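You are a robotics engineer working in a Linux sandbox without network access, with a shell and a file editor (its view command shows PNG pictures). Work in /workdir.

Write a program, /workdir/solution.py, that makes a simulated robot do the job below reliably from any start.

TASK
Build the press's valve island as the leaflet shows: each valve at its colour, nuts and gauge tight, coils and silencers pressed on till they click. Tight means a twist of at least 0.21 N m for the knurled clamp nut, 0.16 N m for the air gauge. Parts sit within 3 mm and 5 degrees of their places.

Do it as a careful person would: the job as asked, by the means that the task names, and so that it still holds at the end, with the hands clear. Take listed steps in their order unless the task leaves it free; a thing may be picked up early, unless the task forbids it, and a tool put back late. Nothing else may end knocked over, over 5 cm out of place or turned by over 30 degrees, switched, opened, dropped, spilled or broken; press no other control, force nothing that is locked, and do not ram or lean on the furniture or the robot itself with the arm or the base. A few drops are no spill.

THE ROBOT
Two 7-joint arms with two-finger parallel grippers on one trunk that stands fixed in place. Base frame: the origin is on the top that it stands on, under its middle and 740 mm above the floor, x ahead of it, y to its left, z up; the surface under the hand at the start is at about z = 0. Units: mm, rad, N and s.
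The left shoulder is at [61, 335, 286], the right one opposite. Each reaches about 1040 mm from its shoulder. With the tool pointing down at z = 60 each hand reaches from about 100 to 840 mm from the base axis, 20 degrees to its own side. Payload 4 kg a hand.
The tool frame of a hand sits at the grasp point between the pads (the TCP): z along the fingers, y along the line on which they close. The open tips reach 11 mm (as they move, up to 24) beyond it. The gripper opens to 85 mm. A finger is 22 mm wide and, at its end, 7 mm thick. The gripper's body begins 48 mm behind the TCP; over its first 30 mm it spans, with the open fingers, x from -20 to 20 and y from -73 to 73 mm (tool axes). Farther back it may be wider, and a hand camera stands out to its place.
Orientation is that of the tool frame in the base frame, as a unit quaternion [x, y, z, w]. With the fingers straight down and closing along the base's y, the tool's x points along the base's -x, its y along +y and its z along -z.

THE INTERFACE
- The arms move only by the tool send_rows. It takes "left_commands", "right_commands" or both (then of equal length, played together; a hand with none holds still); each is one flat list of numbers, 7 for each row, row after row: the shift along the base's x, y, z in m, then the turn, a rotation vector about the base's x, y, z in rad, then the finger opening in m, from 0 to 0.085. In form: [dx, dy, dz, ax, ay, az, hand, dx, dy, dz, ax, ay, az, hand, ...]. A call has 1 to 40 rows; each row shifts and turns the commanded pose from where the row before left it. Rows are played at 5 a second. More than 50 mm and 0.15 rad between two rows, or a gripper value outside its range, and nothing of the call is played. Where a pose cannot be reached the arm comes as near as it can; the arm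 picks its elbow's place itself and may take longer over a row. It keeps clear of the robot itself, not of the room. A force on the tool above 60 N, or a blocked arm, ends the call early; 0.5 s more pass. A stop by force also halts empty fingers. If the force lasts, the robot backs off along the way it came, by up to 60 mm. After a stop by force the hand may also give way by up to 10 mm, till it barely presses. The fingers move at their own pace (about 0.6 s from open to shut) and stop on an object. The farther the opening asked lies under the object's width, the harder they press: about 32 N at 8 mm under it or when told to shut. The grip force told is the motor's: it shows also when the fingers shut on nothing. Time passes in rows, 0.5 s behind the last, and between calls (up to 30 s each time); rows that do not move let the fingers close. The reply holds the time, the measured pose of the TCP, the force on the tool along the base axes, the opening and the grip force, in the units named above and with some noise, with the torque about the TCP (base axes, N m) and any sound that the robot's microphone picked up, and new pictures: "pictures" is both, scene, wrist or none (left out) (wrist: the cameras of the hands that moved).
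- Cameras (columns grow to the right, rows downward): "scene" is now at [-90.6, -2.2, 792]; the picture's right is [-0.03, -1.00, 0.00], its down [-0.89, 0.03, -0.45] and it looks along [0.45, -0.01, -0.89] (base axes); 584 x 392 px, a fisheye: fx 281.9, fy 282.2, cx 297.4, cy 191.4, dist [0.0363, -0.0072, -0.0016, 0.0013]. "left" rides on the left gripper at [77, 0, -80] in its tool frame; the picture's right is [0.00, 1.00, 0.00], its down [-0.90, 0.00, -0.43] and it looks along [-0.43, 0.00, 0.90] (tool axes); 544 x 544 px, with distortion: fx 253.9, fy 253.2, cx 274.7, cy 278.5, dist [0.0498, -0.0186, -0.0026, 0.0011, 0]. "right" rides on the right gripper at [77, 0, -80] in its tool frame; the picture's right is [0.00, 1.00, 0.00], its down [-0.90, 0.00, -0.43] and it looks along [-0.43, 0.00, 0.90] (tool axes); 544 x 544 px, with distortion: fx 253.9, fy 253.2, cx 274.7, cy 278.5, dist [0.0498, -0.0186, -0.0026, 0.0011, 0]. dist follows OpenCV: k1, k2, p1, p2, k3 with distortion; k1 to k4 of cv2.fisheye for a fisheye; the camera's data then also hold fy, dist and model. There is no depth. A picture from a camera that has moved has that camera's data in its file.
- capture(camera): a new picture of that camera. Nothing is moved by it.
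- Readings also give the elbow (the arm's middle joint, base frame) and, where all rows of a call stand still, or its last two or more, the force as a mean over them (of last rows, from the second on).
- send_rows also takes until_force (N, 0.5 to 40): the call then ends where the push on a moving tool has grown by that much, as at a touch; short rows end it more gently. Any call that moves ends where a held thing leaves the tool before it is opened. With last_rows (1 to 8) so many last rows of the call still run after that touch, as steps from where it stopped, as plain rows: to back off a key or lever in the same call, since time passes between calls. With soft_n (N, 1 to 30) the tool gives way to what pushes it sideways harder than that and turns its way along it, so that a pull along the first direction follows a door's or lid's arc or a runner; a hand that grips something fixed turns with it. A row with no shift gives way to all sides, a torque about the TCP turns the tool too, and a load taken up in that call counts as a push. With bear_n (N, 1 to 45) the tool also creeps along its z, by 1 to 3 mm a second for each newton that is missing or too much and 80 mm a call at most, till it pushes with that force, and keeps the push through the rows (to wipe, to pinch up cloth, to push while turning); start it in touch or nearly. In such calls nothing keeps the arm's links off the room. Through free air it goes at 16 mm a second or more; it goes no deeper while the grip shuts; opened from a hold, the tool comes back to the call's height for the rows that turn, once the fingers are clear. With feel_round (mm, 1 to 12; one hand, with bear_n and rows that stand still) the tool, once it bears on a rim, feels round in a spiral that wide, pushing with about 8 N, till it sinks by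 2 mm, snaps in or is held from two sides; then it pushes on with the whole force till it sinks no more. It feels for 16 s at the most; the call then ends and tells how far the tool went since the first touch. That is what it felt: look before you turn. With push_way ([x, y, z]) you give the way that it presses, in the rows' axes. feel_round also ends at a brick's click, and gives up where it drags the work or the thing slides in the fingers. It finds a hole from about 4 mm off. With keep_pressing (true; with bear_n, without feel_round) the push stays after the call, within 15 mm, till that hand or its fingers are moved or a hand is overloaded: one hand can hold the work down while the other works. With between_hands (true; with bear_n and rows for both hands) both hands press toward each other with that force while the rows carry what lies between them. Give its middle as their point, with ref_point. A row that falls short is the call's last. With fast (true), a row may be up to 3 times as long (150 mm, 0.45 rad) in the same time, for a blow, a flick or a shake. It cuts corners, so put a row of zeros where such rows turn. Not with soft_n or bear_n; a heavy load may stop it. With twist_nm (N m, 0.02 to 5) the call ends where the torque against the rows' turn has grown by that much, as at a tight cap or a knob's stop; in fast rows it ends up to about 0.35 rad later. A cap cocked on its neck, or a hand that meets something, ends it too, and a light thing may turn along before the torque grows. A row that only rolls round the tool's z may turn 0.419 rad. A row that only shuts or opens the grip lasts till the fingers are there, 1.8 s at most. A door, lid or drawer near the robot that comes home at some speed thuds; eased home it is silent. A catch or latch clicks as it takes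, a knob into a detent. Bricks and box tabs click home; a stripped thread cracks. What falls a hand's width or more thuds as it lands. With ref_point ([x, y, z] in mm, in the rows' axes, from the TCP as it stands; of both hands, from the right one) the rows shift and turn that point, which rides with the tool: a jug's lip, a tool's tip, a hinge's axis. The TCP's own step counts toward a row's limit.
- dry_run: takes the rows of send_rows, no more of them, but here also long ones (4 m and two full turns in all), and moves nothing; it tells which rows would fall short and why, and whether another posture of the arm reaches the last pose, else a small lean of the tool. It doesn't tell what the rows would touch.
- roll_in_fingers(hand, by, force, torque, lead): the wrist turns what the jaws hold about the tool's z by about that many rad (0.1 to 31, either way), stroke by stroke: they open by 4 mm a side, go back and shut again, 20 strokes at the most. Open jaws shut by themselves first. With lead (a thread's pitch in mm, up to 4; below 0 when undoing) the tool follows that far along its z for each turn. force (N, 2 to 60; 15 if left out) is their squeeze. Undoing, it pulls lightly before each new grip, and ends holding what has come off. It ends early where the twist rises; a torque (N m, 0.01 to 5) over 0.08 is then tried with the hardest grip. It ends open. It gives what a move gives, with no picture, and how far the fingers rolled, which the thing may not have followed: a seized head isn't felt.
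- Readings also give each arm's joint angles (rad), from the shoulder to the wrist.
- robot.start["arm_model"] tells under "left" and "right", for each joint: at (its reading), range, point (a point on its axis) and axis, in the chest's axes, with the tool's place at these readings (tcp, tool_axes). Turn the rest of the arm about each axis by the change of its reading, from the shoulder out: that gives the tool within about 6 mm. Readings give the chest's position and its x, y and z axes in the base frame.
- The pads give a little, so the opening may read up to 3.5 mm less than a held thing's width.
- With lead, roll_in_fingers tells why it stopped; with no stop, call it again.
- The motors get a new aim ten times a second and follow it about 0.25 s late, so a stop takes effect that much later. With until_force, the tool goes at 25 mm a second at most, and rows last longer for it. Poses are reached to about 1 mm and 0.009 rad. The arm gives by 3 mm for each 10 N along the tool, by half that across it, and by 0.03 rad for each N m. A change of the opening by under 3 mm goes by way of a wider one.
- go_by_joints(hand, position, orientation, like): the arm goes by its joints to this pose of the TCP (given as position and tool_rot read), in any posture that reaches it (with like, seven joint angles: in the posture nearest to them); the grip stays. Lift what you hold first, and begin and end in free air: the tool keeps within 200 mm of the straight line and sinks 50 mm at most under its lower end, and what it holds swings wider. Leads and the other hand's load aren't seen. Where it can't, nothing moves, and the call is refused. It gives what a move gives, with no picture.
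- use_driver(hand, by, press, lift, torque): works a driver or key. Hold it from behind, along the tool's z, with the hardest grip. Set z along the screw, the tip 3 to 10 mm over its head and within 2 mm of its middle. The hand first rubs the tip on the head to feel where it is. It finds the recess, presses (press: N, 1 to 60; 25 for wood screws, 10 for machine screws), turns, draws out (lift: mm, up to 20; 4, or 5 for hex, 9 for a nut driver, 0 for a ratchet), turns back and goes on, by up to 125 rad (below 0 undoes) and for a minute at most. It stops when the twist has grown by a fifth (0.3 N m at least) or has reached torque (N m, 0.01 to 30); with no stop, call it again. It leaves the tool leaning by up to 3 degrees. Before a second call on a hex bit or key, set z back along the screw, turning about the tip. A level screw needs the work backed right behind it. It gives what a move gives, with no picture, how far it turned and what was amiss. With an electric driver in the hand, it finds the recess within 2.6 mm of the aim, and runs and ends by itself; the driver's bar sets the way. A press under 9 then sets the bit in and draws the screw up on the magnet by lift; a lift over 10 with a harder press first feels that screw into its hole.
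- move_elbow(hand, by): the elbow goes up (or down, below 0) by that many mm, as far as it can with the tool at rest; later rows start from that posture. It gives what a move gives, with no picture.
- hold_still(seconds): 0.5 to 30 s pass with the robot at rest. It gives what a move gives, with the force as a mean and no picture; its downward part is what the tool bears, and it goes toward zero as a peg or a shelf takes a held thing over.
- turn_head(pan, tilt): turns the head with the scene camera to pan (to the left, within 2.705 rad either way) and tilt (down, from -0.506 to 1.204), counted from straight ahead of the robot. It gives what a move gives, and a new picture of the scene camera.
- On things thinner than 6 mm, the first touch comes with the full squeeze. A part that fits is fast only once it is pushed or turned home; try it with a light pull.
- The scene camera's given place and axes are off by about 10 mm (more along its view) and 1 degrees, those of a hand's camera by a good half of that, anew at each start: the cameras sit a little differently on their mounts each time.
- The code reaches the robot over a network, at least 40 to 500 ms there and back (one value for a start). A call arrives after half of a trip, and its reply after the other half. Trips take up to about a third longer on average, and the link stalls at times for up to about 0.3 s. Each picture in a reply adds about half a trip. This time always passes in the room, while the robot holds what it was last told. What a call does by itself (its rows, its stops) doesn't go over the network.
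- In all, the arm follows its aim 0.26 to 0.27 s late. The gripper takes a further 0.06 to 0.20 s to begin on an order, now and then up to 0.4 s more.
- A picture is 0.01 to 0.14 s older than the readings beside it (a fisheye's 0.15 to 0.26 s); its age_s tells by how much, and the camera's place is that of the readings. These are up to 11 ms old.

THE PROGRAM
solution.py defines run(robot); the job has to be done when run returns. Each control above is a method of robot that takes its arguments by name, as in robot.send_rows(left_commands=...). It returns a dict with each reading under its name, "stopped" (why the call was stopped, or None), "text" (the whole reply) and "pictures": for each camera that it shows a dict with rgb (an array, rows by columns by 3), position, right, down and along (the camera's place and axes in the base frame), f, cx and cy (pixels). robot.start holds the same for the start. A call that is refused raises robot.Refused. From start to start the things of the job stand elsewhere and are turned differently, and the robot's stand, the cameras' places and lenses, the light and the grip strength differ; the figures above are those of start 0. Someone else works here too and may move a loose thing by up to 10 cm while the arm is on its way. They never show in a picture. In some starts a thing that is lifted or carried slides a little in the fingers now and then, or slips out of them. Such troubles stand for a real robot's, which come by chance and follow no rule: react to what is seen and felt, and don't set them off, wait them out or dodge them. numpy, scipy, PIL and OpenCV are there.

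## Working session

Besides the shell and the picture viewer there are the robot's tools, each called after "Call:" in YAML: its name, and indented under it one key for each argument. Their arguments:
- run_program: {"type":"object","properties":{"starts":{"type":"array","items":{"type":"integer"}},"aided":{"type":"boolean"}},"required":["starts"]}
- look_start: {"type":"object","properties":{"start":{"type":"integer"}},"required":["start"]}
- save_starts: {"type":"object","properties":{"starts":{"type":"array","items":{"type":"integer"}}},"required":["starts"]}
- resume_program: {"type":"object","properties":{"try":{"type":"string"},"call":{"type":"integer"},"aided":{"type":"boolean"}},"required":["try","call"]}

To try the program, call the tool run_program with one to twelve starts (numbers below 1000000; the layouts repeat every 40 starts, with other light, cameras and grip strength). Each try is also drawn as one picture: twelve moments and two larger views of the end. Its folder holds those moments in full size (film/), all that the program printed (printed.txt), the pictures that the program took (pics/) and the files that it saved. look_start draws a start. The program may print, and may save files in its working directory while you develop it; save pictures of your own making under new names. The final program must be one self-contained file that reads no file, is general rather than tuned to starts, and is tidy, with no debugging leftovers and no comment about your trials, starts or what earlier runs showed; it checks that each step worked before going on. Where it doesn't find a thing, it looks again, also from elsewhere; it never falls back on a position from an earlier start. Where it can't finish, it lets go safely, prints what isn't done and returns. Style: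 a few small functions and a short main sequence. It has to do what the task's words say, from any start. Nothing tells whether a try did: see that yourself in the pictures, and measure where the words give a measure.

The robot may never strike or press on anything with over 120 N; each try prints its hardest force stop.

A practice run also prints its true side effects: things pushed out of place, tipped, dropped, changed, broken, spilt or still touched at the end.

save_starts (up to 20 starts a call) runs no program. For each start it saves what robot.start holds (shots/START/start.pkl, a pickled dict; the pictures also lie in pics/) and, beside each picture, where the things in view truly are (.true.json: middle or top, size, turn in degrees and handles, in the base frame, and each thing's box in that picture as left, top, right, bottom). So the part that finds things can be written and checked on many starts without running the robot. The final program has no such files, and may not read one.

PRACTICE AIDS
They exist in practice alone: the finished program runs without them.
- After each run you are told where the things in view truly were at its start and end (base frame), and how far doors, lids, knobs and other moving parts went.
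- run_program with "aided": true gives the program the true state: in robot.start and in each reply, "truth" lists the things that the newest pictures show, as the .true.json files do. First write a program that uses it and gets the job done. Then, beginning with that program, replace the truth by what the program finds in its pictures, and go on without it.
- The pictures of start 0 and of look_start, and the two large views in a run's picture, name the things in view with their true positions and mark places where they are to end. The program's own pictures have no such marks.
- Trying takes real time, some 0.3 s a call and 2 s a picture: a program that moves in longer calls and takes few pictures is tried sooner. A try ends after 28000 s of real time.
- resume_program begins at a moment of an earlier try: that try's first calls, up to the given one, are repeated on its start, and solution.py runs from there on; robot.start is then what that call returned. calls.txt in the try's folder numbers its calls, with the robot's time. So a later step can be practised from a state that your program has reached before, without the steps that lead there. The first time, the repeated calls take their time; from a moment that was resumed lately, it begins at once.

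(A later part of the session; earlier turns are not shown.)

Call:
run_program:
  starts: [113,114,58,153,154,151,157,122,123,127,128,136]

```text
start 113: the program ran to its end; ended at 1665 s after 505 calls; force stops 0; side effects: none; picture: runs/032_start113/film.png
truly, at the start (base frame, mm): throttle plate middle [274.0, 334.0, 6.0], turned 43.0 degrees; blue valve middle [376.0, 391.0, 24.0], turned -39.0 degrees; throttle plate middle [211.0, 422.0, 6.0], turned -114.0 degrees; red valve middle [374.0, 164.0, 24.0], turned 25.0 degrees; throttle plate middle [532.0, 395.0, 6.0], turned 139.0 degrees; green valve middle [388.0, 501.0, 24.0], turned -33.0 degrees; throttle plate middle [164.0, 235.0, 6.0], turned 15.0 degrees; yellow valve middle [295.0, 250.0, 24.0], turned -89.0 degrees; black clamp bar middle [536.0, 307.0, 5.0], turned -163.0 degrees; black coil middle [173.0, -168.0, 16.0], turned -171.0 degrees; black coil middle [224.0, -326.0, 16.0], turned -49.0 degrees; black coil middle [435.0, -334.0, 16.0], turned 27.0 degrees; knurled clamp nut middle [477.0, -221.0, 7.0], turned -107.0 degrees; white silencer middle [383.0, -61.0, 24.0], turned -103.0 degrees; knurled clamp nut middle [576.0, -242.0, 7.0], turned 81.0 degrees; white silencer middle [302.0, -315.0, 8.0], turned -91.0 degrees
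truly, at the end (base frame, mm): throttle plate middle [274.0, 20.0, 40.0], turned 90.0 degrees; blue valve middle [275.0, 60.0, 70.0], turned -90.0 degrees; throttle plate middle [276.0, -60.0, 40.0], turned 90.0 degrees; red valve middle [275.0, 20.0, 70.0], turned -90.0 degrees; throttle plate middle [275.0, -21.0, 40.0], turned 90.0 degrees; green valve middle [275.0, -20.0, 70.0], turned -90.0 degrees; yellow valve middle [274.0, -60.0, 70.0], turned -90.0 degrees; black clamp bar middle [261.0, 0.0, 79.0], turned -90.0 degrees; black coil middle [289.0, 20.0, 90.0], turned -125.0 degrees; black coil middle [289.0, -21.0, 90.0], turned -33.0 degrees; black coil middle [288.0, -60.0, 90.0], turned -36.0 degrees; black coil middle [289.0, 60.0, 90.0], turned 42.0 degrees; knurled clamp nut middle [261.0, 100.0, 91.0], turned -66.0 degrees; white silencer middle [300.0, -158.0, 60.0], turned -59.0 degrees; knurled clamp nut middle [261.0, -100.0, 91.0], turned 173.0 degrees; white silencer middle [250.0, -158.0, 60.0], turned -165.0 degrees
The valve island is built.
18 fitted ['9:#240 it is held too far from its middle', '10:#286 it does not sit right', '10:#304 it does not sit right', '11:#339 it does not sit right', '17:#466 no hand can get there']
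sim 1665 s, real 1595 s, cpu 76 s, calls 505

start 114: the program ran to its end; ended at 1776 s after 476 calls; force stops 0; side effects: none; picture: runs/032_start114/film.png
truly, at the start (base frame, mm): throttle plate middle [116.0, 200.0, 6.0], turned -179.0 degrees; blue valve middle [365.0, 445.0, 24.0], turned -140.0 degrees; throttle plate middle [421.0, 124.0, 6.0], turned 8.0 degrees; red valve middle [370.0, 299.0, 24.0], turned -128.0 degrees; throttle plate middle [646.0, 366.0, 6.0], turned -95.0 degrees; green valve middle [363.0, 556.0, 24.0], turned -141.0 degrees; throttle plate middle [215.0, 461.0, 6.0], turned -118.0 degrees; yellow valve middle [361.0, 366.0, 24.0], turned -84.0 degrees; black clamp bar middle [454.0, 323.0, 5.0], turned -97.0 degrees; black coil middle [272.0, -207.0, 16.0], turned -54.0 degrees; black coil middle [199.0, -244.0, 16.0], turned 171.0 degrees; black coil middle [162.0, -343.0, 16.0], turned 39.0 degrees; black coil middle [323.0, -440.0, 16.0], turned 168.0 degrees; knurled clamp nut middle [460.0, -216.0, 7.0], turned 99.0 degrees; white silencer middle [340.0, -179.0, 24.0], turned 69.0 degrees; knurled clamp nut middle [447.0, -329.0, 7.0], turned -75.0 degrees
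truly, at the end (base frame, mm): throttle plate middle [275.0, 30.0, 40.0], turned 90.0 degrees; blue valve middle [274.0, 109.0, 70.0], turned -90.0 degrees; red valve middle [275.0, 70.0, 70.0], turned -90.0 degrees; throttle plate middle [276.0, -11.0, 40.0], turned 90.0 degrees; green valve middle [275.0, 30.0, 70.0], turned -90.0 degrees; yellow valve middle [275.0, -11.0, 70.0], turned -90.0 degrees; black clamp bar middle [261.0, 51.0, 79.0], turned -90.0 degrees; black coil middle [289.0, 69.0, 90.0], turned -129.0 degrees; black coil middle [289.0, 30.0, 90.0], turned -114.0 degrees; black coil middle [289.0, -11.0, 90.0], turned -51.0 degrees; black coil middle [288.0, 109.0, 90.0], turned -162.0 degrees; knurled clamp nut middle [261.0, -50.0, 91.0], turned 36.0 degrees; white silencer middle [300.0, -108.0, 60.0], turned 84.0 degrees; knurled clamp nut middle [261.0, 150.0, 91.0], turned -66.0 degrees; white silencer middle [250.0, -108.0, 60.0], turned -135.0 degrees; air gauge middle [275.0, 205.0, 54.0], turned 17.0 degrees
The valve island is built.
18 fitted ['0:#58 no hand can get there', '0:#95 it does not sit right', '1:#115 it has been moved', '4:#183 no hand can get there', '10:#323 it does not sit right']
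sim 1776 s, real 1620 s, cpu 82 s, calls 475

start 58: the program ran to its end; ended at 1527 s after 444 calls; force stops 0; side effects: none; picture: runs/032_start58/film.png
truly, at the start (base frame, mm): throttle plate middle [466.0, 17.0, 6.0], turned -81.0 degrees; blue valve middle [155.0, 456.0, 24.0], turned 61.0 degrees; throttle plate middle [151.0, 358.0, 6.0], turned 126.0 degrees; red valve middle [501.0, 278.0, 24.0], turned -169.0 degrees; throttle plate middle [537.0, 457.0, 6.0], turned 133.0 degrees; green valve middle [293.0, 548.0, 24.0], turned -61.0 degrees; throttle plate middle [346.0, 341.0, 6.0], turned -43.0 degrees; yellow valve middle [357.0, 436.0, 24.0], turned 157.0 degrees; black clamp bar middle [469.0, 456.0, 5.0], turned 91.0 degrees; black coil middle [160.0, -29.0, 16.0], turned -97.0 degrees; black coil middle [366.0, -113.0, 16.0], turned 168.0 degrees; black coil middle [181.0, -296.0, 16.0], turned 168.0 degrees; black coil middle [211.0, -418.0, 16.0], turned -62.0 degrees; knurled clamp nut middle [506.0, -34.0, 7.0], turned -103.0 degrees; white silencer middle [304.0, -165.0, 8.0], turned -88.0 degrees; knurled clamp nut middle [500.0, -180.0, 7.0], turned 22.0 degrees
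truly, at the end (base frame, mm): blue valve middle [275.0, 160.0, 70.0], turned -90.0 degrees; throttle plate middle [276.0, 41.0, 40.0], turned -90.0 degrees; red valve middle [275.0, 120.0, 70.0], turned -90.0 degrees; green valve middle [275.0, 80.0, 70.0], turned -91.0 degrees; throttle plate middle [274.0, 80.0, 40.0], turned -90.0 degrees; yellow valve middle [275.0, 40.0, 70.0], turned -90.0 degrees; black clamp bar middle [261.0, 99.0, 79.0], turned 90.0 degrees; black coil middle [289.0, 160.0, 90.0], turned -142.0 degrees; black coil middle [289.0, 120.0, 90.0], turned 18.0 degrees; black coil middle [289.0, 80.0, 90.0], turned -119.0 degrees; black coil middle [289.0, 40.0, 90.0], turned -77.0 degrees; knurled clamp nut middle [261.0, 200.0, 91.0], turned 26.0 degrees; white silencer middle [250.0, -58.0, 60.0], turned -150.0 degrees; knurled clamp nut middle [261.0, 0.0, 91.0], turned 54.0 degrees; white silencer middle [300.0, -58.0, 60.0], turned 163.0 degrees; air gauge middle [275.0, 255.0, 54.0], turned 36.0 degrees
The valve island is built.
18 fitted ['4:#134 no hand can get there', '4:#150 no hand can get there']
sim 1527 s, real 1527 s, cpu 82 s, calls 444

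start 153: the program ran to its end; ended at 1666 s after 508 calls; force stops 0; side effects: none; picture: runs/032_start153/film.png
truly, at the start (base frame, mm): throttle plate middle [274.0, 334.0, 6.0], turned 43.0 degrees; blue valve middle [376.0, 391.0, 24.0], turned -39.0 degrees; throttle plate middle [211.0, 422.0, 6.0], turned -114.0 degrees; red valve middle [374.0, 164.0, 24.0], turned 25.0 degrees; throttle plate middle [532.0, 395.0, 6.0], turned 139.0 degrees; green valve middle [388.0, 501.0, 24.0], turned -33.0 degrees; throttle plate middle [164.0, 235.0, 6.0], turned 15.0 degrees; yellow valve middle [295.0, 250.0, 24.0], turned -89.0 degrees; black clamp bar middle [536.0, 307.0, 5.0], turned -163.0 degrees; black coil middle [173.0, -168.0, 16.0], turned -171.0 degrees; black coil middle [224.0, -326.0, 16.0], turned -49.0 degrees; black coil middle [156.0, -404.0, 16.0], turned -82.0 degrees; black coil middle [435.0, -334.0, 16.0], turned 27.0 degrees; knurled clamp nut middle [477.0, -221.0, 7.0], turned -107.0 degrees; white silencer middle [383.0, -61.0, 24.0], turned -103.0 degrees; knurled clamp nut middle [576.0, -242.0, 7.0], turned 81.0 degrees
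truly, at the end (base frame, mm): blue valve middle [276.0, 60.0, 70.0], turned -91.0 degrees; throttle plate middle [275.0, -60.0, 40.0], turned -90.0 degrees; red valve middle [275.0, 19.0, 70.0], turned -90.0 degrees; throttle plate middle [275.0, -20.0, 40.0], turned 90.0 degrees; green valve middle [275.0, -20.0, 70.0], turned -91.0 degrees; yellow valve middle [275.0, -61.0, 70.0], turned -90.0 degrees; black clamp bar middle [261.0, -1.0, 79.0], turned -90.0 degrees; black coil middle [289.0, 19.0, 90.0], turned -126.0 degrees; black coil middle [289.0, -20.0, 90.0], turned -4.0 degrees; black coil middle [289.0, -61.0, 90.0], turned -172.0 degrees; black coil middle [290.0, 60.0, 90.0], turned 27.0 degrees; knurled clamp nut middle [261.0, -100.0, 91.0], turned 14.0 degrees; white silencer middle [300.0, -158.0, 60.0], turned -119.0 degrees; knurled clamp nut middle [261.0, 100.0, 91.0], turned -84.0 degrees; white silencer middle [250.0, -158.0, 60.0], turned 91.0 degrees; air gauge middle [275.0, 155.0, 54.0], turned -68.0 degrees
The valve island is built.
18 fitted ['4:#137 it slipped out of the fingers', '9:#245 it has been moved', '9:#254 it is held too far from its middle', '10:#304 it does not sit right', '11:#337 it does not sit right', '11:#364 it does not sit right', '17:#466 no hand can get there']
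sim 1666 s, real 1579 s, cpu 77 s, calls 506

start 154: the program ran to its end; ended at 1739 s after 492 calls; force stops 0; side effects: none; picture: runs/032_start154/film.png
truly, at the start (base frame, mm): throttle plate middle [116.0, 200.0, 6.0], turned -179.0 degrees; blue valve middle [365.0, 445.0, 24.0], turned -140.0 degrees; throttle plate middle [421.0, 124.0, 6.0], turned 8.0 degrees; red valve middle [370.0, 299.0, 24.0], turned -128.0 degrees; throttle plate middle [646.0, 366.0, 6.0], turned -95.0 degrees; green valve middle [363.0, 556.0, 24.0], turned -141.0 degrees; throttle plate middle [215.0, 461.0, 6.0], turned -118.0 degrees; yellow valve middle [361.0, 366.0, 24.0], turned -84.0 degrees; black clamp bar middle [454.0, 323.0, 5.0], turned -97.0 degrees; black coil middle [272.0, -207.0, 16.0], turned -54.0 degrees; black coil middle [199.0, -244.0, 16.0], turned 171.0 degrees; black coil middle [162.0, -343.0, 16.0], turned 39.0 degrees; black coil middle [323.0, -440.0, 16.0], turned 168.0 degrees; knurled clamp nut middle [460.0, -216.0, 7.0], turned 99.0 degrees; white silencer middle [340.0, -179.0, 24.0], turned 69.0 degrees; knurled clamp nut middle [447.0, -328.0, 7.0], turned -75.0 degrees
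truly, at the end (base frame, mm): throttle plate middle [276.0, -10.0, 40.0], turned 90.0 degrees; blue valve middle [275.0, 110.0, 70.0], turned -90.0 degrees; red valve middle [275.0, 70.0, 70.0], turned -91.0 degrees; green valve middle [275.0, 30.0, 70.0], turned -90.0 degrees; yellow valve middle [275.0, -10.0, 70.0], turned -90.0 degrees; black clamp bar middle [261.0, 50.0, 79.0], turned -90.0 degrees; black coil middle [289.0, 30.0, 90.0], turned -21.0 degrees; black coil middle [289.0, 70.0, 90.0], turned -140.0 degrees; black coil middle [289.0, -10.0, 90.0], turned -50.0 degrees; black coil middle [289.0, 110.0, 90.0], turned -163.0 degrees; knurled clamp nut middle [261.0, -50.0, 91.0], turned 148.0 degrees; white silencer middle [250.0, -108.0, 60.0], turned 84.0 degrees; knurled clamp nut middle [261.0, 150.0, 91.0], turned 80.0 degrees; white silencer middle [300.0, -108.0, 60.0], turned -75.0 degrees; air gauge middle [275.0, 205.0, 54.0], turned 33.0 degrees
The valve island is built.
18 fitted ['0:#58 no hand can get there', '0:#87 it does not sit right', '1:#105 it has been moved', '4:#186 no hand can get there', '11:#368 it does not sit right', '13:#408 no hand can get there']
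sim 1739 s, real 1696 s, cpu 92 s, calls 492

start 151: the program ran to its end; ended at 1658 s after 500 calls; force stops 0; side effects: none; picture: runs/032_start151/film.png
truly, at the start (base frame, mm): throttle plate middle [453.0, 65.0, 6.0], turned -29.0 degrees; blue valve middle [463.0, 373.0, 24.0], turned -113.0 degrees; throttle plate middle [216.0, 289.0, 6.0], turned -125.0 degrees; red valve middle [346.0, 305.0, 24.0], turned -70.0 degrees; throttle plate middle [393.0, 188.0, 6.0], turned -143.0 degrees; green valve middle [388.0, 441.0, 24.0], turned 170.0 degrees; yellow valve middle [434.0, 252.0, 24.0], turned -80.0 degrees; black clamp bar middle [229.0, 384.0, 5.0], turned -172.0 degrees; black coil middle [153.0, -198.0, 16.0], turned 53.0 degrees; black coil middle [264.0, -252.0, 16.0], turned 79.0 degrees; black coil middle [182.0, -351.0, 16.0], turned 43.0 degrees; black coil middle [262.0, -389.0, 16.0], turned -73.0 degrees; knurled clamp nut middle [455.0, -37.0, 7.0], turned -81.0 degrees; white silencer middle [402.0, -80.0, 24.0], turned -127.0 degrees; knurled clamp nut middle [448.0, -146.0, 7.0], turned -59.0 degrees; white silencer middle [355.0, -270.0, 28.0], turned -90.0 degrees
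truly, at the end (base frame, mm): blue valve middle [275.0, 110.0, 70.0], turned -89.0 degrees; red valve middle [275.0, 71.0, 70.0], turned -90.0 degrees; green valve middle [275.0, 30.0, 70.0], turned -90.0 degrees; throttle plate middle [276.0, -10.0, 40.0], turned -90.0 degrees; yellow valve middle [275.0, -10.0, 70.0], turned -90.0 degrees; black clamp bar middle [261.0, 51.0, 79.0], turned 90.0 degrees; black coil middle [289.0, 110.0, 90.0], turned -82.0 degrees; black coil middle [288.0, 71.0, 90.0], turned 123.0 degrees; black coil middle [289.0, 30.0, 90.0], turned -17.0 degrees; black coil middle [289.0, -11.0, 90.0], turned -133.0 degrees; knurled clamp nut middle [261.0, -50.0, 91.0], turned -118.0 degrees; white silencer middle [300.0, -108.0, 60.0], turned -143.0 degrees; knurled clamp nut middle [261.0, 150.0, 91.0], turned -59.0 degrees; white silencer middle [250.0, -108.0, 60.0], turned -30.0 degrees; air gauge middle [275.0, 205.0, 54.0], turned -63.0 degrees
The valve island is built.
18 fitted ['0:#64 no hand can get there', '0:#99 it does not sit right', '1:#117 no hand can get there', '4:#195 no hand can get there', '4:#212 no hand can get there']
sim 1658 s, real 1667 s, cpu 90 s, calls 500

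start 157: the program ran to its end; ended at 1643 s after 433 calls; force stops 0; side effects: none; picture: runs/032_start157/film.png
truly, at the start (base frame, mm): throttle plate middle [343.0, -34.0, 6.0], turned -116.0 degrees; blue valve middle [467.0, 408.0, 24.0], turned -133.0 degrees; throttle plate middle [131.0, 61.0, 6.0], turned -78.0 degrees; red valve middle [327.0, 220.0, 24.0], turned -27.0 degrees; throttle plate middle [279.0, 387.0, 6.0], turned -160.0 degrees; green valve middle [344.0, 433.0, 24.0], turned -96.0 degrees; throttle plate middle [91.0, 238.0, 6.0], turned 136.0 degrees; yellow valve middle [217.0, 302.0, 24.0], turned -96.0 degrees; black clamp bar middle [428.0, 172.0, 5.0], turned 85.0 degrees; black coil middle [199.0, -271.0, 16.0], turned -30.0 degrees; black coil middle [190.0, -344.0, 16.0], turned 65.0 degrees; black coil middle [261.0, -269.0, 16.0], turned -55.0 degrees; black coil middle [263.0, -439.0, 16.0], turned -101.0 degrees; knurled clamp nut middle [397.0, -315.0, 7.0], turned -140.0 degrees; white silencer middle [434.0, -165.0, 24.0], turned -115.0 degrees; knurled clamp nut middle [582.0, -266.0, 7.0], turned 132.0 degrees
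truly, at the end (base frame, mm): blue valve middle [225.0, 60.0, 70.0], turned -90.0 degrees; throttle plate middle [225.0, -60.0, 40.0], turned -91.0 degrees; red valve middle [225.0, 20.0, 70.0], turned -90.0 degrees; throttle plate middle [224.0, 20.0, 40.0], turned 90.0 degrees; green valve middle [225.0, -20.0, 70.0], turned -89.0 degrees; throttle plate middle [226.0, -19.0, 40.0], turned -89.0 degrees; yellow valve middle [225.0, -60.0, 70.0], turned -89.0 degrees; black clamp bar middle [211.0, 0.0, 79.0], turned 90.0 degrees; black coil middle [239.0, 20.0, 90.0], turned 45.0 degrees; black coil middle [239.0, -20.0, 90.0], turned 155.0 degrees; black coil middle [239.0, 60.0, 90.0], turned -55.0 degrees; black coil middle [239.0, -60.0, 90.0], turned -56.0 degrees; knurled clamp nut middle [211.0, 100.0, 91.0], turned -125.0 degrees; white silencer middle [250.0, -158.0, 60.0], turned -69.0 degrees; knurled clamp nut middle [211.0, -100.0, 91.0], turned -99.0 degrees; white silencer middle [200.0, -158.0, 60.0], turned -99.0 degrees
The valve island is built.
18 fitted ['4:#131 no hand can get there', '11:#294 it does not sit right']
sim 1642 s, real 1560 s, cpu 75 s, calls 433

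start 122: the program ran to its end; ended at 2058 s after 578 calls; force stops 0; side effects: none; picture: runs/032_start122/film.png
truly, at the start (base frame, mm): throttle plate middle [480.0, 518.0, 6.0], turned -75.0 degrees; blue valve middle [345.0, 360.0, 24.0], turned -173.0 degrees; throttle plate middle [457.0, 40.0, 6.0], turned 77.0 degrees; red valve middle [432.0, 147.0, 24.0], turned 163.0 degrees; throttle plate middle [546.0, 195.0, 6.0], turned -55.0 degrees; green valve middle [368.0, 439.0, 24.0], turned -96.0 degrees; throttle plate middle [193.0, 400.0, 6.0], turned -81.0 degrees; yellow valve middle [397.0, 230.0, 24.0], turned 156.0 degrees; black clamp bar middle [295.0, 506.0, 5.0], turned 86.0 degrees; black coil middle [142.0, -208.0, 16.0], turned 39.0 degrees; black coil middle [208.0, -297.0, 16.0], turned 111.0 degrees; black coil middle [203.0, -375.0, 16.0], turned 94.0 degrees; black coil middle [258.0, -462.0, 16.0], turned 8.0 degrees; knurled clamp nut middle [475.0, -84.0, 7.0], turned -35.0 degrees; white silencer middle [355.0, -176.0, 8.0], turned 106.0 degrees; knurled clamp nut middle [566.0, -326.0, 7.0], turned -161.0 degrees
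truly, at the end (base frame, mm): throttle plate middle [274.0, 20.0, 40.0], turned -90.0 degrees; blue valve middle [275.0, 60.0, 70.0], turned -91.0 degrees; red valve middle [275.0, 20.0, 70.0], turned -90.0 degrees; throttle plate middle [275.0, -20.0, 40.0], turned -90.0 degrees; green valve middle [275.0, -20.0, 70.0], turned -90.0 degrees; throttle plate middle [275.0, -60.0, 40.0], turned 90.0 degrees; yellow valve middle [275.0, -60.0, 70.0], turned -90.0 degrees; black clamp bar middle [261.0, -1.0, 79.0], turned -90.0 degrees; black coil middle [289.0, 20.0, 90.0], turned 129.0 degrees; black coil middle [289.0, 59.0, 90.0], turned -144.0 degrees; black coil middle [289.0, -20.0, 90.0], turned 109.0 degrees; black coil middle [289.0, -60.0, 90.0], turned 72.0 degrees; knurled clamp nut middle [261.0, 100.0, 91.0], turned -68.0 degrees; white silencer middle [250.0, -158.0, 60.0], turned -135.0 degrees; knurled clamp nut middle [261.0, -100.0, 91.0], turned -57.0 degrees; white silencer middle [300.0, -158.0, 60.0], turned -60.0 degrees
The valve island is built.
18 fitted ['0:#55 it slipped out of the fingers', '0:#67 no hand can get there', '0:#98 it does not sit right', '2:#135 it slipped out of the fingers', '2:#147 it slipped out of the fingers', '8:#264 it slipped out of the fingers', '11:#342 it has been moved', '11:#374 it does not sit right', '15:#462 it slipped out of the fingers', '17:#511 the hand met something', '17:#521 the hand met something', '17:#537 the hand met something']
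sim 2058 s, real 1877 s, cpu 141 s, calls 577

start 123: the program ran to its end; ended at 1736 s after 509 calls; force stops 0; side effects: none; picture: runs/032_start123/film.png
truly, at the start (base frame, mm): throttle plate middle [403.0, -64.0, 6.0], turned 122.0 degrees; blue valve middle [280.0, 292.0, 24.0], turned 94.0 degrees; throttle plate middle [341.0, 392.0, 6.0], turned -172.0 degrees; red valve middle [374.0, 254.0, 24.0], turned 87.0 degrees; throttle plate middle [93.0, 204.0, 6.0], turned -171.0 degrees; green valve middle [407.0, 401.0, 24.0], turned 28.0 degrees; throttle plate middle [299.0, 495.0, 6.0], turned -168.0 degrees; yellow valve middle [397.0, 311.0, 24.0], turned 115.0 degrees; black clamp bar middle [544.0, 341.0, 5.0], turned 123.0 degrees; black coil middle [185.0, -257.0, 16.0], turned 80.0 degrees; black coil middle [232.0, -351.0, 16.0], turned -108.0 degrees; black coil middle [310.0, -388.0, 16.0], turned 8.0 degrees; black coil middle [260.0, -403.0, 16.0], turned -35.0 degrees; knurled clamp nut middle [389.0, -124.0, 7.0], turned -27.0 degrees; white silencer middle [449.0, -253.0, 24.0], turned -33.0 degrees; knurled clamp nut middle [525.0, -365.0, 7.0], turned -52.0 degrees
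truly, at the end (base frame, mm): blue valve middle [275.0, 60.0, 70.0], turned -90.0 degrees; throttle plate middle [274.0, -20.0, 40.0], turned 90.0 degrees; red valve middle [275.0, 20.0, 70.0], turned -90.0 degrees; throttle plate middle [274.0, 20.0, 40.0], turned 90.0 degrees; green valve middle [275.0, -20.0, 70.0], turned -90.0 degrees; throttle plate middle [274.0, -59.0, 40.0], turned -90.0 degrees; yellow valve middle [275.0, -60.0, 70.0], turned -90.0 degrees; black clamp bar middle [262.0, 0.0, 79.0], turned 90.0 degrees; black coil middle [289.0, 20.0, 90.0], turned 79.0 degrees; black coil middle [289.0, -20.0, 90.0], turned -64.0 degrees; black coil middle [289.0, 60.0, 90.0], turned -172.0 degrees; black coil middle [289.0, -60.0, 90.0], turned -95.0 degrees; knurled clamp nut middle [261.0, 100.0, 91.0], turned -69.0 degrees; white silencer middle [449.0, -253.0, 24.0], turned -33.0 degrees; knurled clamp nut middle [261.0, -100.0, 91.0], turned 24.0 degrees; white silencer middle [448.0, -212.0, 24.0], turned -18.0 degrees
Stopped: the coil: no hand can get there. Not fitted: coil, silencer, silencer
15 fitted ['4:#133 it has been moved', '4:#143 it slipped out of the fingers', '5:#178 it slipped out of the fingers', '5:#196 no hand can get there', '8:#280 it slipped out of the fingers', '8:#297 no hand can get there', '14:#463 no hand can get there', '15:#503 it does not sit right', '15:#503 no hand can get there', '15:#503 no hand can get there', '15:#503 no hand can get there', '15:#503 no hand can get there']
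sim 1736 s, real 1651 s, cpu 92 s, calls 505

start 127: the program ran to its end; ended at 1524 s after 471 calls; force stops 0; side effects: none; picture: runs/032_start127/film.png
truly, at the start (base frame, mm): throttle plate middle [180.0, 253.0, 6.0], turned -110.0 degrees; blue valve middle [411.0, 372.0, 24.0], turned -92.0 degrees; throttle plate middle [425.0, 521.0, 6.0], turned 52.0 degrees; red valve middle [474.0, 169.0, 24.0], turned -24.0 degrees; throttle plate middle [288.0, 295.0, 6.0], turned 8.0 degrees; green valve middle [281.0, 380.0, 24.0], turned 51.0 degrees; throttle plate middle [587.0, 339.0, 6.0], turned -62.0 degrees; yellow valve middle [368.0, 274.0, 24.0], turned -77.0 degrees; black clamp bar middle [442.0, 26.0, 5.0], turned 49.0 degrees; black coil middle [177.0, -232.0, 16.0], turned 61.0 degrees; black coil middle [276.0, -247.0, 16.0], turned 68.0 degrees; black coil middle [189.0, -352.0, 16.0], turned -171.0 degrees; knurled clamp nut middle [412.0, -213.0, 7.0], turned 45.0 degrees; white silencer middle [381.0, -145.0, 24.0], turned 44.0 degrees; knurled clamp nut middle [608.0, -322.0, 7.0], turned 157.0 degrees; white silencer middle [525.0, -267.0, 24.0], turned 168.0 degrees
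truly, at the end (base frame, mm): throttle plate middle [276.0, 60.0, 40.0], turned -90.0 degrees; blue valve middle [276.0, 60.0, 70.0], turned -90.0 degrees; throttle plate middle [276.0, -20.0, 40.0], turned -90.0 degrees; red valve middle [275.0, 20.0, 70.0], turned -90.0 degrees; throttle plate middle [274.0, 20.0, 40.0], turned -90.0 degrees; green valve middle [274.0, -20.0, 70.0], turned -90.0 degrees; throttle plate middle [275.0, -60.0, 40.0], turned -90.0 degrees; yellow valve middle [274.0, -60.0, 70.0], turned -90.0 degrees; black clamp bar middle [262.0, 0.0, 79.0], turned 90.0 degrees; black coil middle [289.0, 20.0, 90.0], turned -13.0 degrees; black coil middle [290.0, 60.0, 90.0], turned -112.0 degrees; black coil middle [288.0, -60.0, 90.0], turned 115.0 degrees; black coil middle [288.0, -20.0, 90.0], turned 114.0 degrees; knurled clamp nut middle [261.0, 100.0, 91.0], turned 112.0 degrees; white silencer middle [300.0, -158.0, 60.0], turned 14.0 degrees; knurled clamp nut middle [261.0, -100.0, 91.0], turned -170.0 degrees
The valve island is built.
18 fitted ['13:#337 no hand can get there', '14:#363 it has been moved', '14:#373 no hand can get there', '14:#389 no hand can get there']
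sim 1524 s, real 1494 s, cpu 82 s, calls 471

start 128: the program ran to its end; ended at 1667 s after 532 calls; force stops 0; side effects: none; picture: runs/032_start128/film.png
truly, at the start (base frame, mm): throttle plate middle [268.0, 256.0, 6.0], turned -98.0 degrees; blue valve middle [360.0, 156.0, 24.0], turned -77.0 degrees; throttle plate middle [109.0, 188.0, 6.0], turned -138.0 degrees; red valve middle [406.0, 92.0, 24.0], turned -72.0 degrees; throttle plate middle [372.0, -26.0, 6.0], turned 86.0 degrees; green valve middle [161.0, 365.0, 24.0], turned -87.0 degrees; throttle plate middle [518.0, 203.0, 6.0], turned 166.0 degrees; yellow valve middle [236.0, 165.0, 24.0], turned 83.0 degrees; black clamp bar middle [354.0, 441.0, 5.0], turned 12.0 degrees; black coil middle [74.0, -247.0, 16.0], turned 48.0 degrees; black coil middle [185.0, -426.0, 16.0], turned -86.0 degrees; black coil middle [210.0, -565.0, 16.0], turned 77.0 degrees; knurled clamp nut middle [453.0, -215.0, 7.0], turned -30.0 degrees; white silencer middle [395.0, -315.0, 24.0], turned 143.0 degrees; knurled clamp nut middle [369.0, -446.0, 7.0], turned 84.0 degrees; white silencer middle [248.0, -371.0, 24.0], turned -179.0 degrees
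truly, at the end (base frame, mm): blue valve middle [225.0, -40.0, 70.0], turned -89.0 degrees; throttle plate middle [226.0, -159.0, 40.0], turned -90.0 degrees; red valve middle [225.0, -80.0, 70.0], turned -90.0 degrees; throttle plate middle [225.0, -40.0, 40.0], turned 91.0 degrees; green valve middle [225.0, -120.0, 70.0], turned -90.0 degrees; throttle plate middle [225.0, -80.0, 40.0], turned 90.0 degrees; yellow valve middle [225.0, -160.0, 70.0], turned -90.0 degrees; black clamp bar middle [211.0, -101.0, 79.0], turned -90.0 degrees; black coil middle [239.0, -161.0, 90.0], turned 78.0 degrees; black coil middle [239.0, -80.0, 90.0], turned -131.0 degrees; black coil middle [239.0, -120.0, 90.0], turned 77.0 degrees; black coil middle [239.0, -40.0, 90.0], turned -104.0 degrees; knurled clamp nut middle [211.0, 0.0, 91.0], turned 117.0 degrees; white silencer middle [250.0, -258.0, 60.0], turned 158.0 degrees; knurled clamp nut middle [211.0, -200.0, 91.0], turned 117.0 degrees; white silencer middle [200.0, -258.0, 60.0], turned -149.0 degrees
The valve island is built.
18 fitted ['0:#62 no hand can get there', '0:#97 it does not sit right', '7:#229 no hand can get there', '11:#344 it does not sit right', '14:#420 the robot refused: it found no way there', '14:#433 no hand can get there', '15:#467 no hand can get there']
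sim 1667 s, real 1608 s, cpu 91 s, calls 529

start 136: the program ran to its end; ended at 1536 s after 431 calls; force stops 0; side effects: none; picture: runs/032_start136/film.png
truly, at the start (base frame, mm): throttle plate middle [409.0, -25.0, 6.0], turned 53.0 degrees; blue valve middle [226.0, 339.0, 24.0], turned -65.0 degrees; throttle plate middle [484.0, 290.0, 6.0], turned 116.0 degrees; red valve middle [345.0, 181.0, 24.0], turned -111.0 degrees; throttle plate middle [246.0, 246.0, 6.0], turned -14.0 degrees; green valve middle [176.0, 416.0, 24.0], turned -164.0 degrees; throttle plate middle [56.0, 130.0, 6.0], turned 177.0 degrees; yellow valve middle [371.0, 256.0, 24.0], turned -60.0 degrees; black clamp bar middle [422.0, 416.0, 5.0], turned -174.0 degrees; black coil middle [164.0, -314.0, 16.0], turned 159.0 degrees; black coil middle [242.0, -333.0, 16.0], turned -56.0 degrees; black coil middle [210.0, -449.0, 16.0], turned 46.0 degrees; black coil middle [198.0, -373.0, 16.0], turned 85.0 degrees; knurled clamp nut middle [405.0, -305.0, 7.0], turned -162.0 degrees; white silencer middle [356.0, -278.0, 24.0], turned 15.0 degrees; knurled clamp nut middle [371.0, -359.0, 7.0], turned 59.0 degrees
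truly, at the end (base frame, mm): blue valve middle [225.0, 10.0, 70.0], turned -90.0 degrees; red valve middle [224.0, -30.0, 70.0], turned -89.0 degrees; green valve middle [226.0, -70.0, 70.0], turned -90.0 degrees; throttle plate middle [226.0, -111.0, 40.0], turned -90.0 degrees; yellow valve middle [226.0, -110.0, 70.0], turned -90.0 degrees; black clamp bar middle [211.0, -50.0, 79.0], turned 90.0 degrees; black coil middle [240.0, -70.0, 90.0], turned 54.0 degrees; black coil middle [239.0, 10.0, 90.0], turned 19.0 degrees; black coil middle [240.0, -110.0, 90.0], turned 31.0 degrees; black coil middle [238.0, -30.0, 90.0], turned 115.0 degrees; knurled clamp nut middle [211.0, -150.0, 91.0], turned -150.0 degrees; white silencer middle [250.0, -208.0, 60.0], turned 45.0 degrees; knurled clamp nut middle [211.0, 50.0, 91.0], turned 107.0 degrees; white silencer middle [200.0, -208.0, 60.0], turned -106.0 degrees; air gauge middle [225.0, 105.0, 54.0], turned -84.0 degrees
The valve island is built.
18 fitted ['7:#189 no hand can get there', '7:#192 it slipped out of the fingers', '11:#310 it does not sit right']
sim 1536 s, real 1531 s, cpu 74 s, calls 431
```

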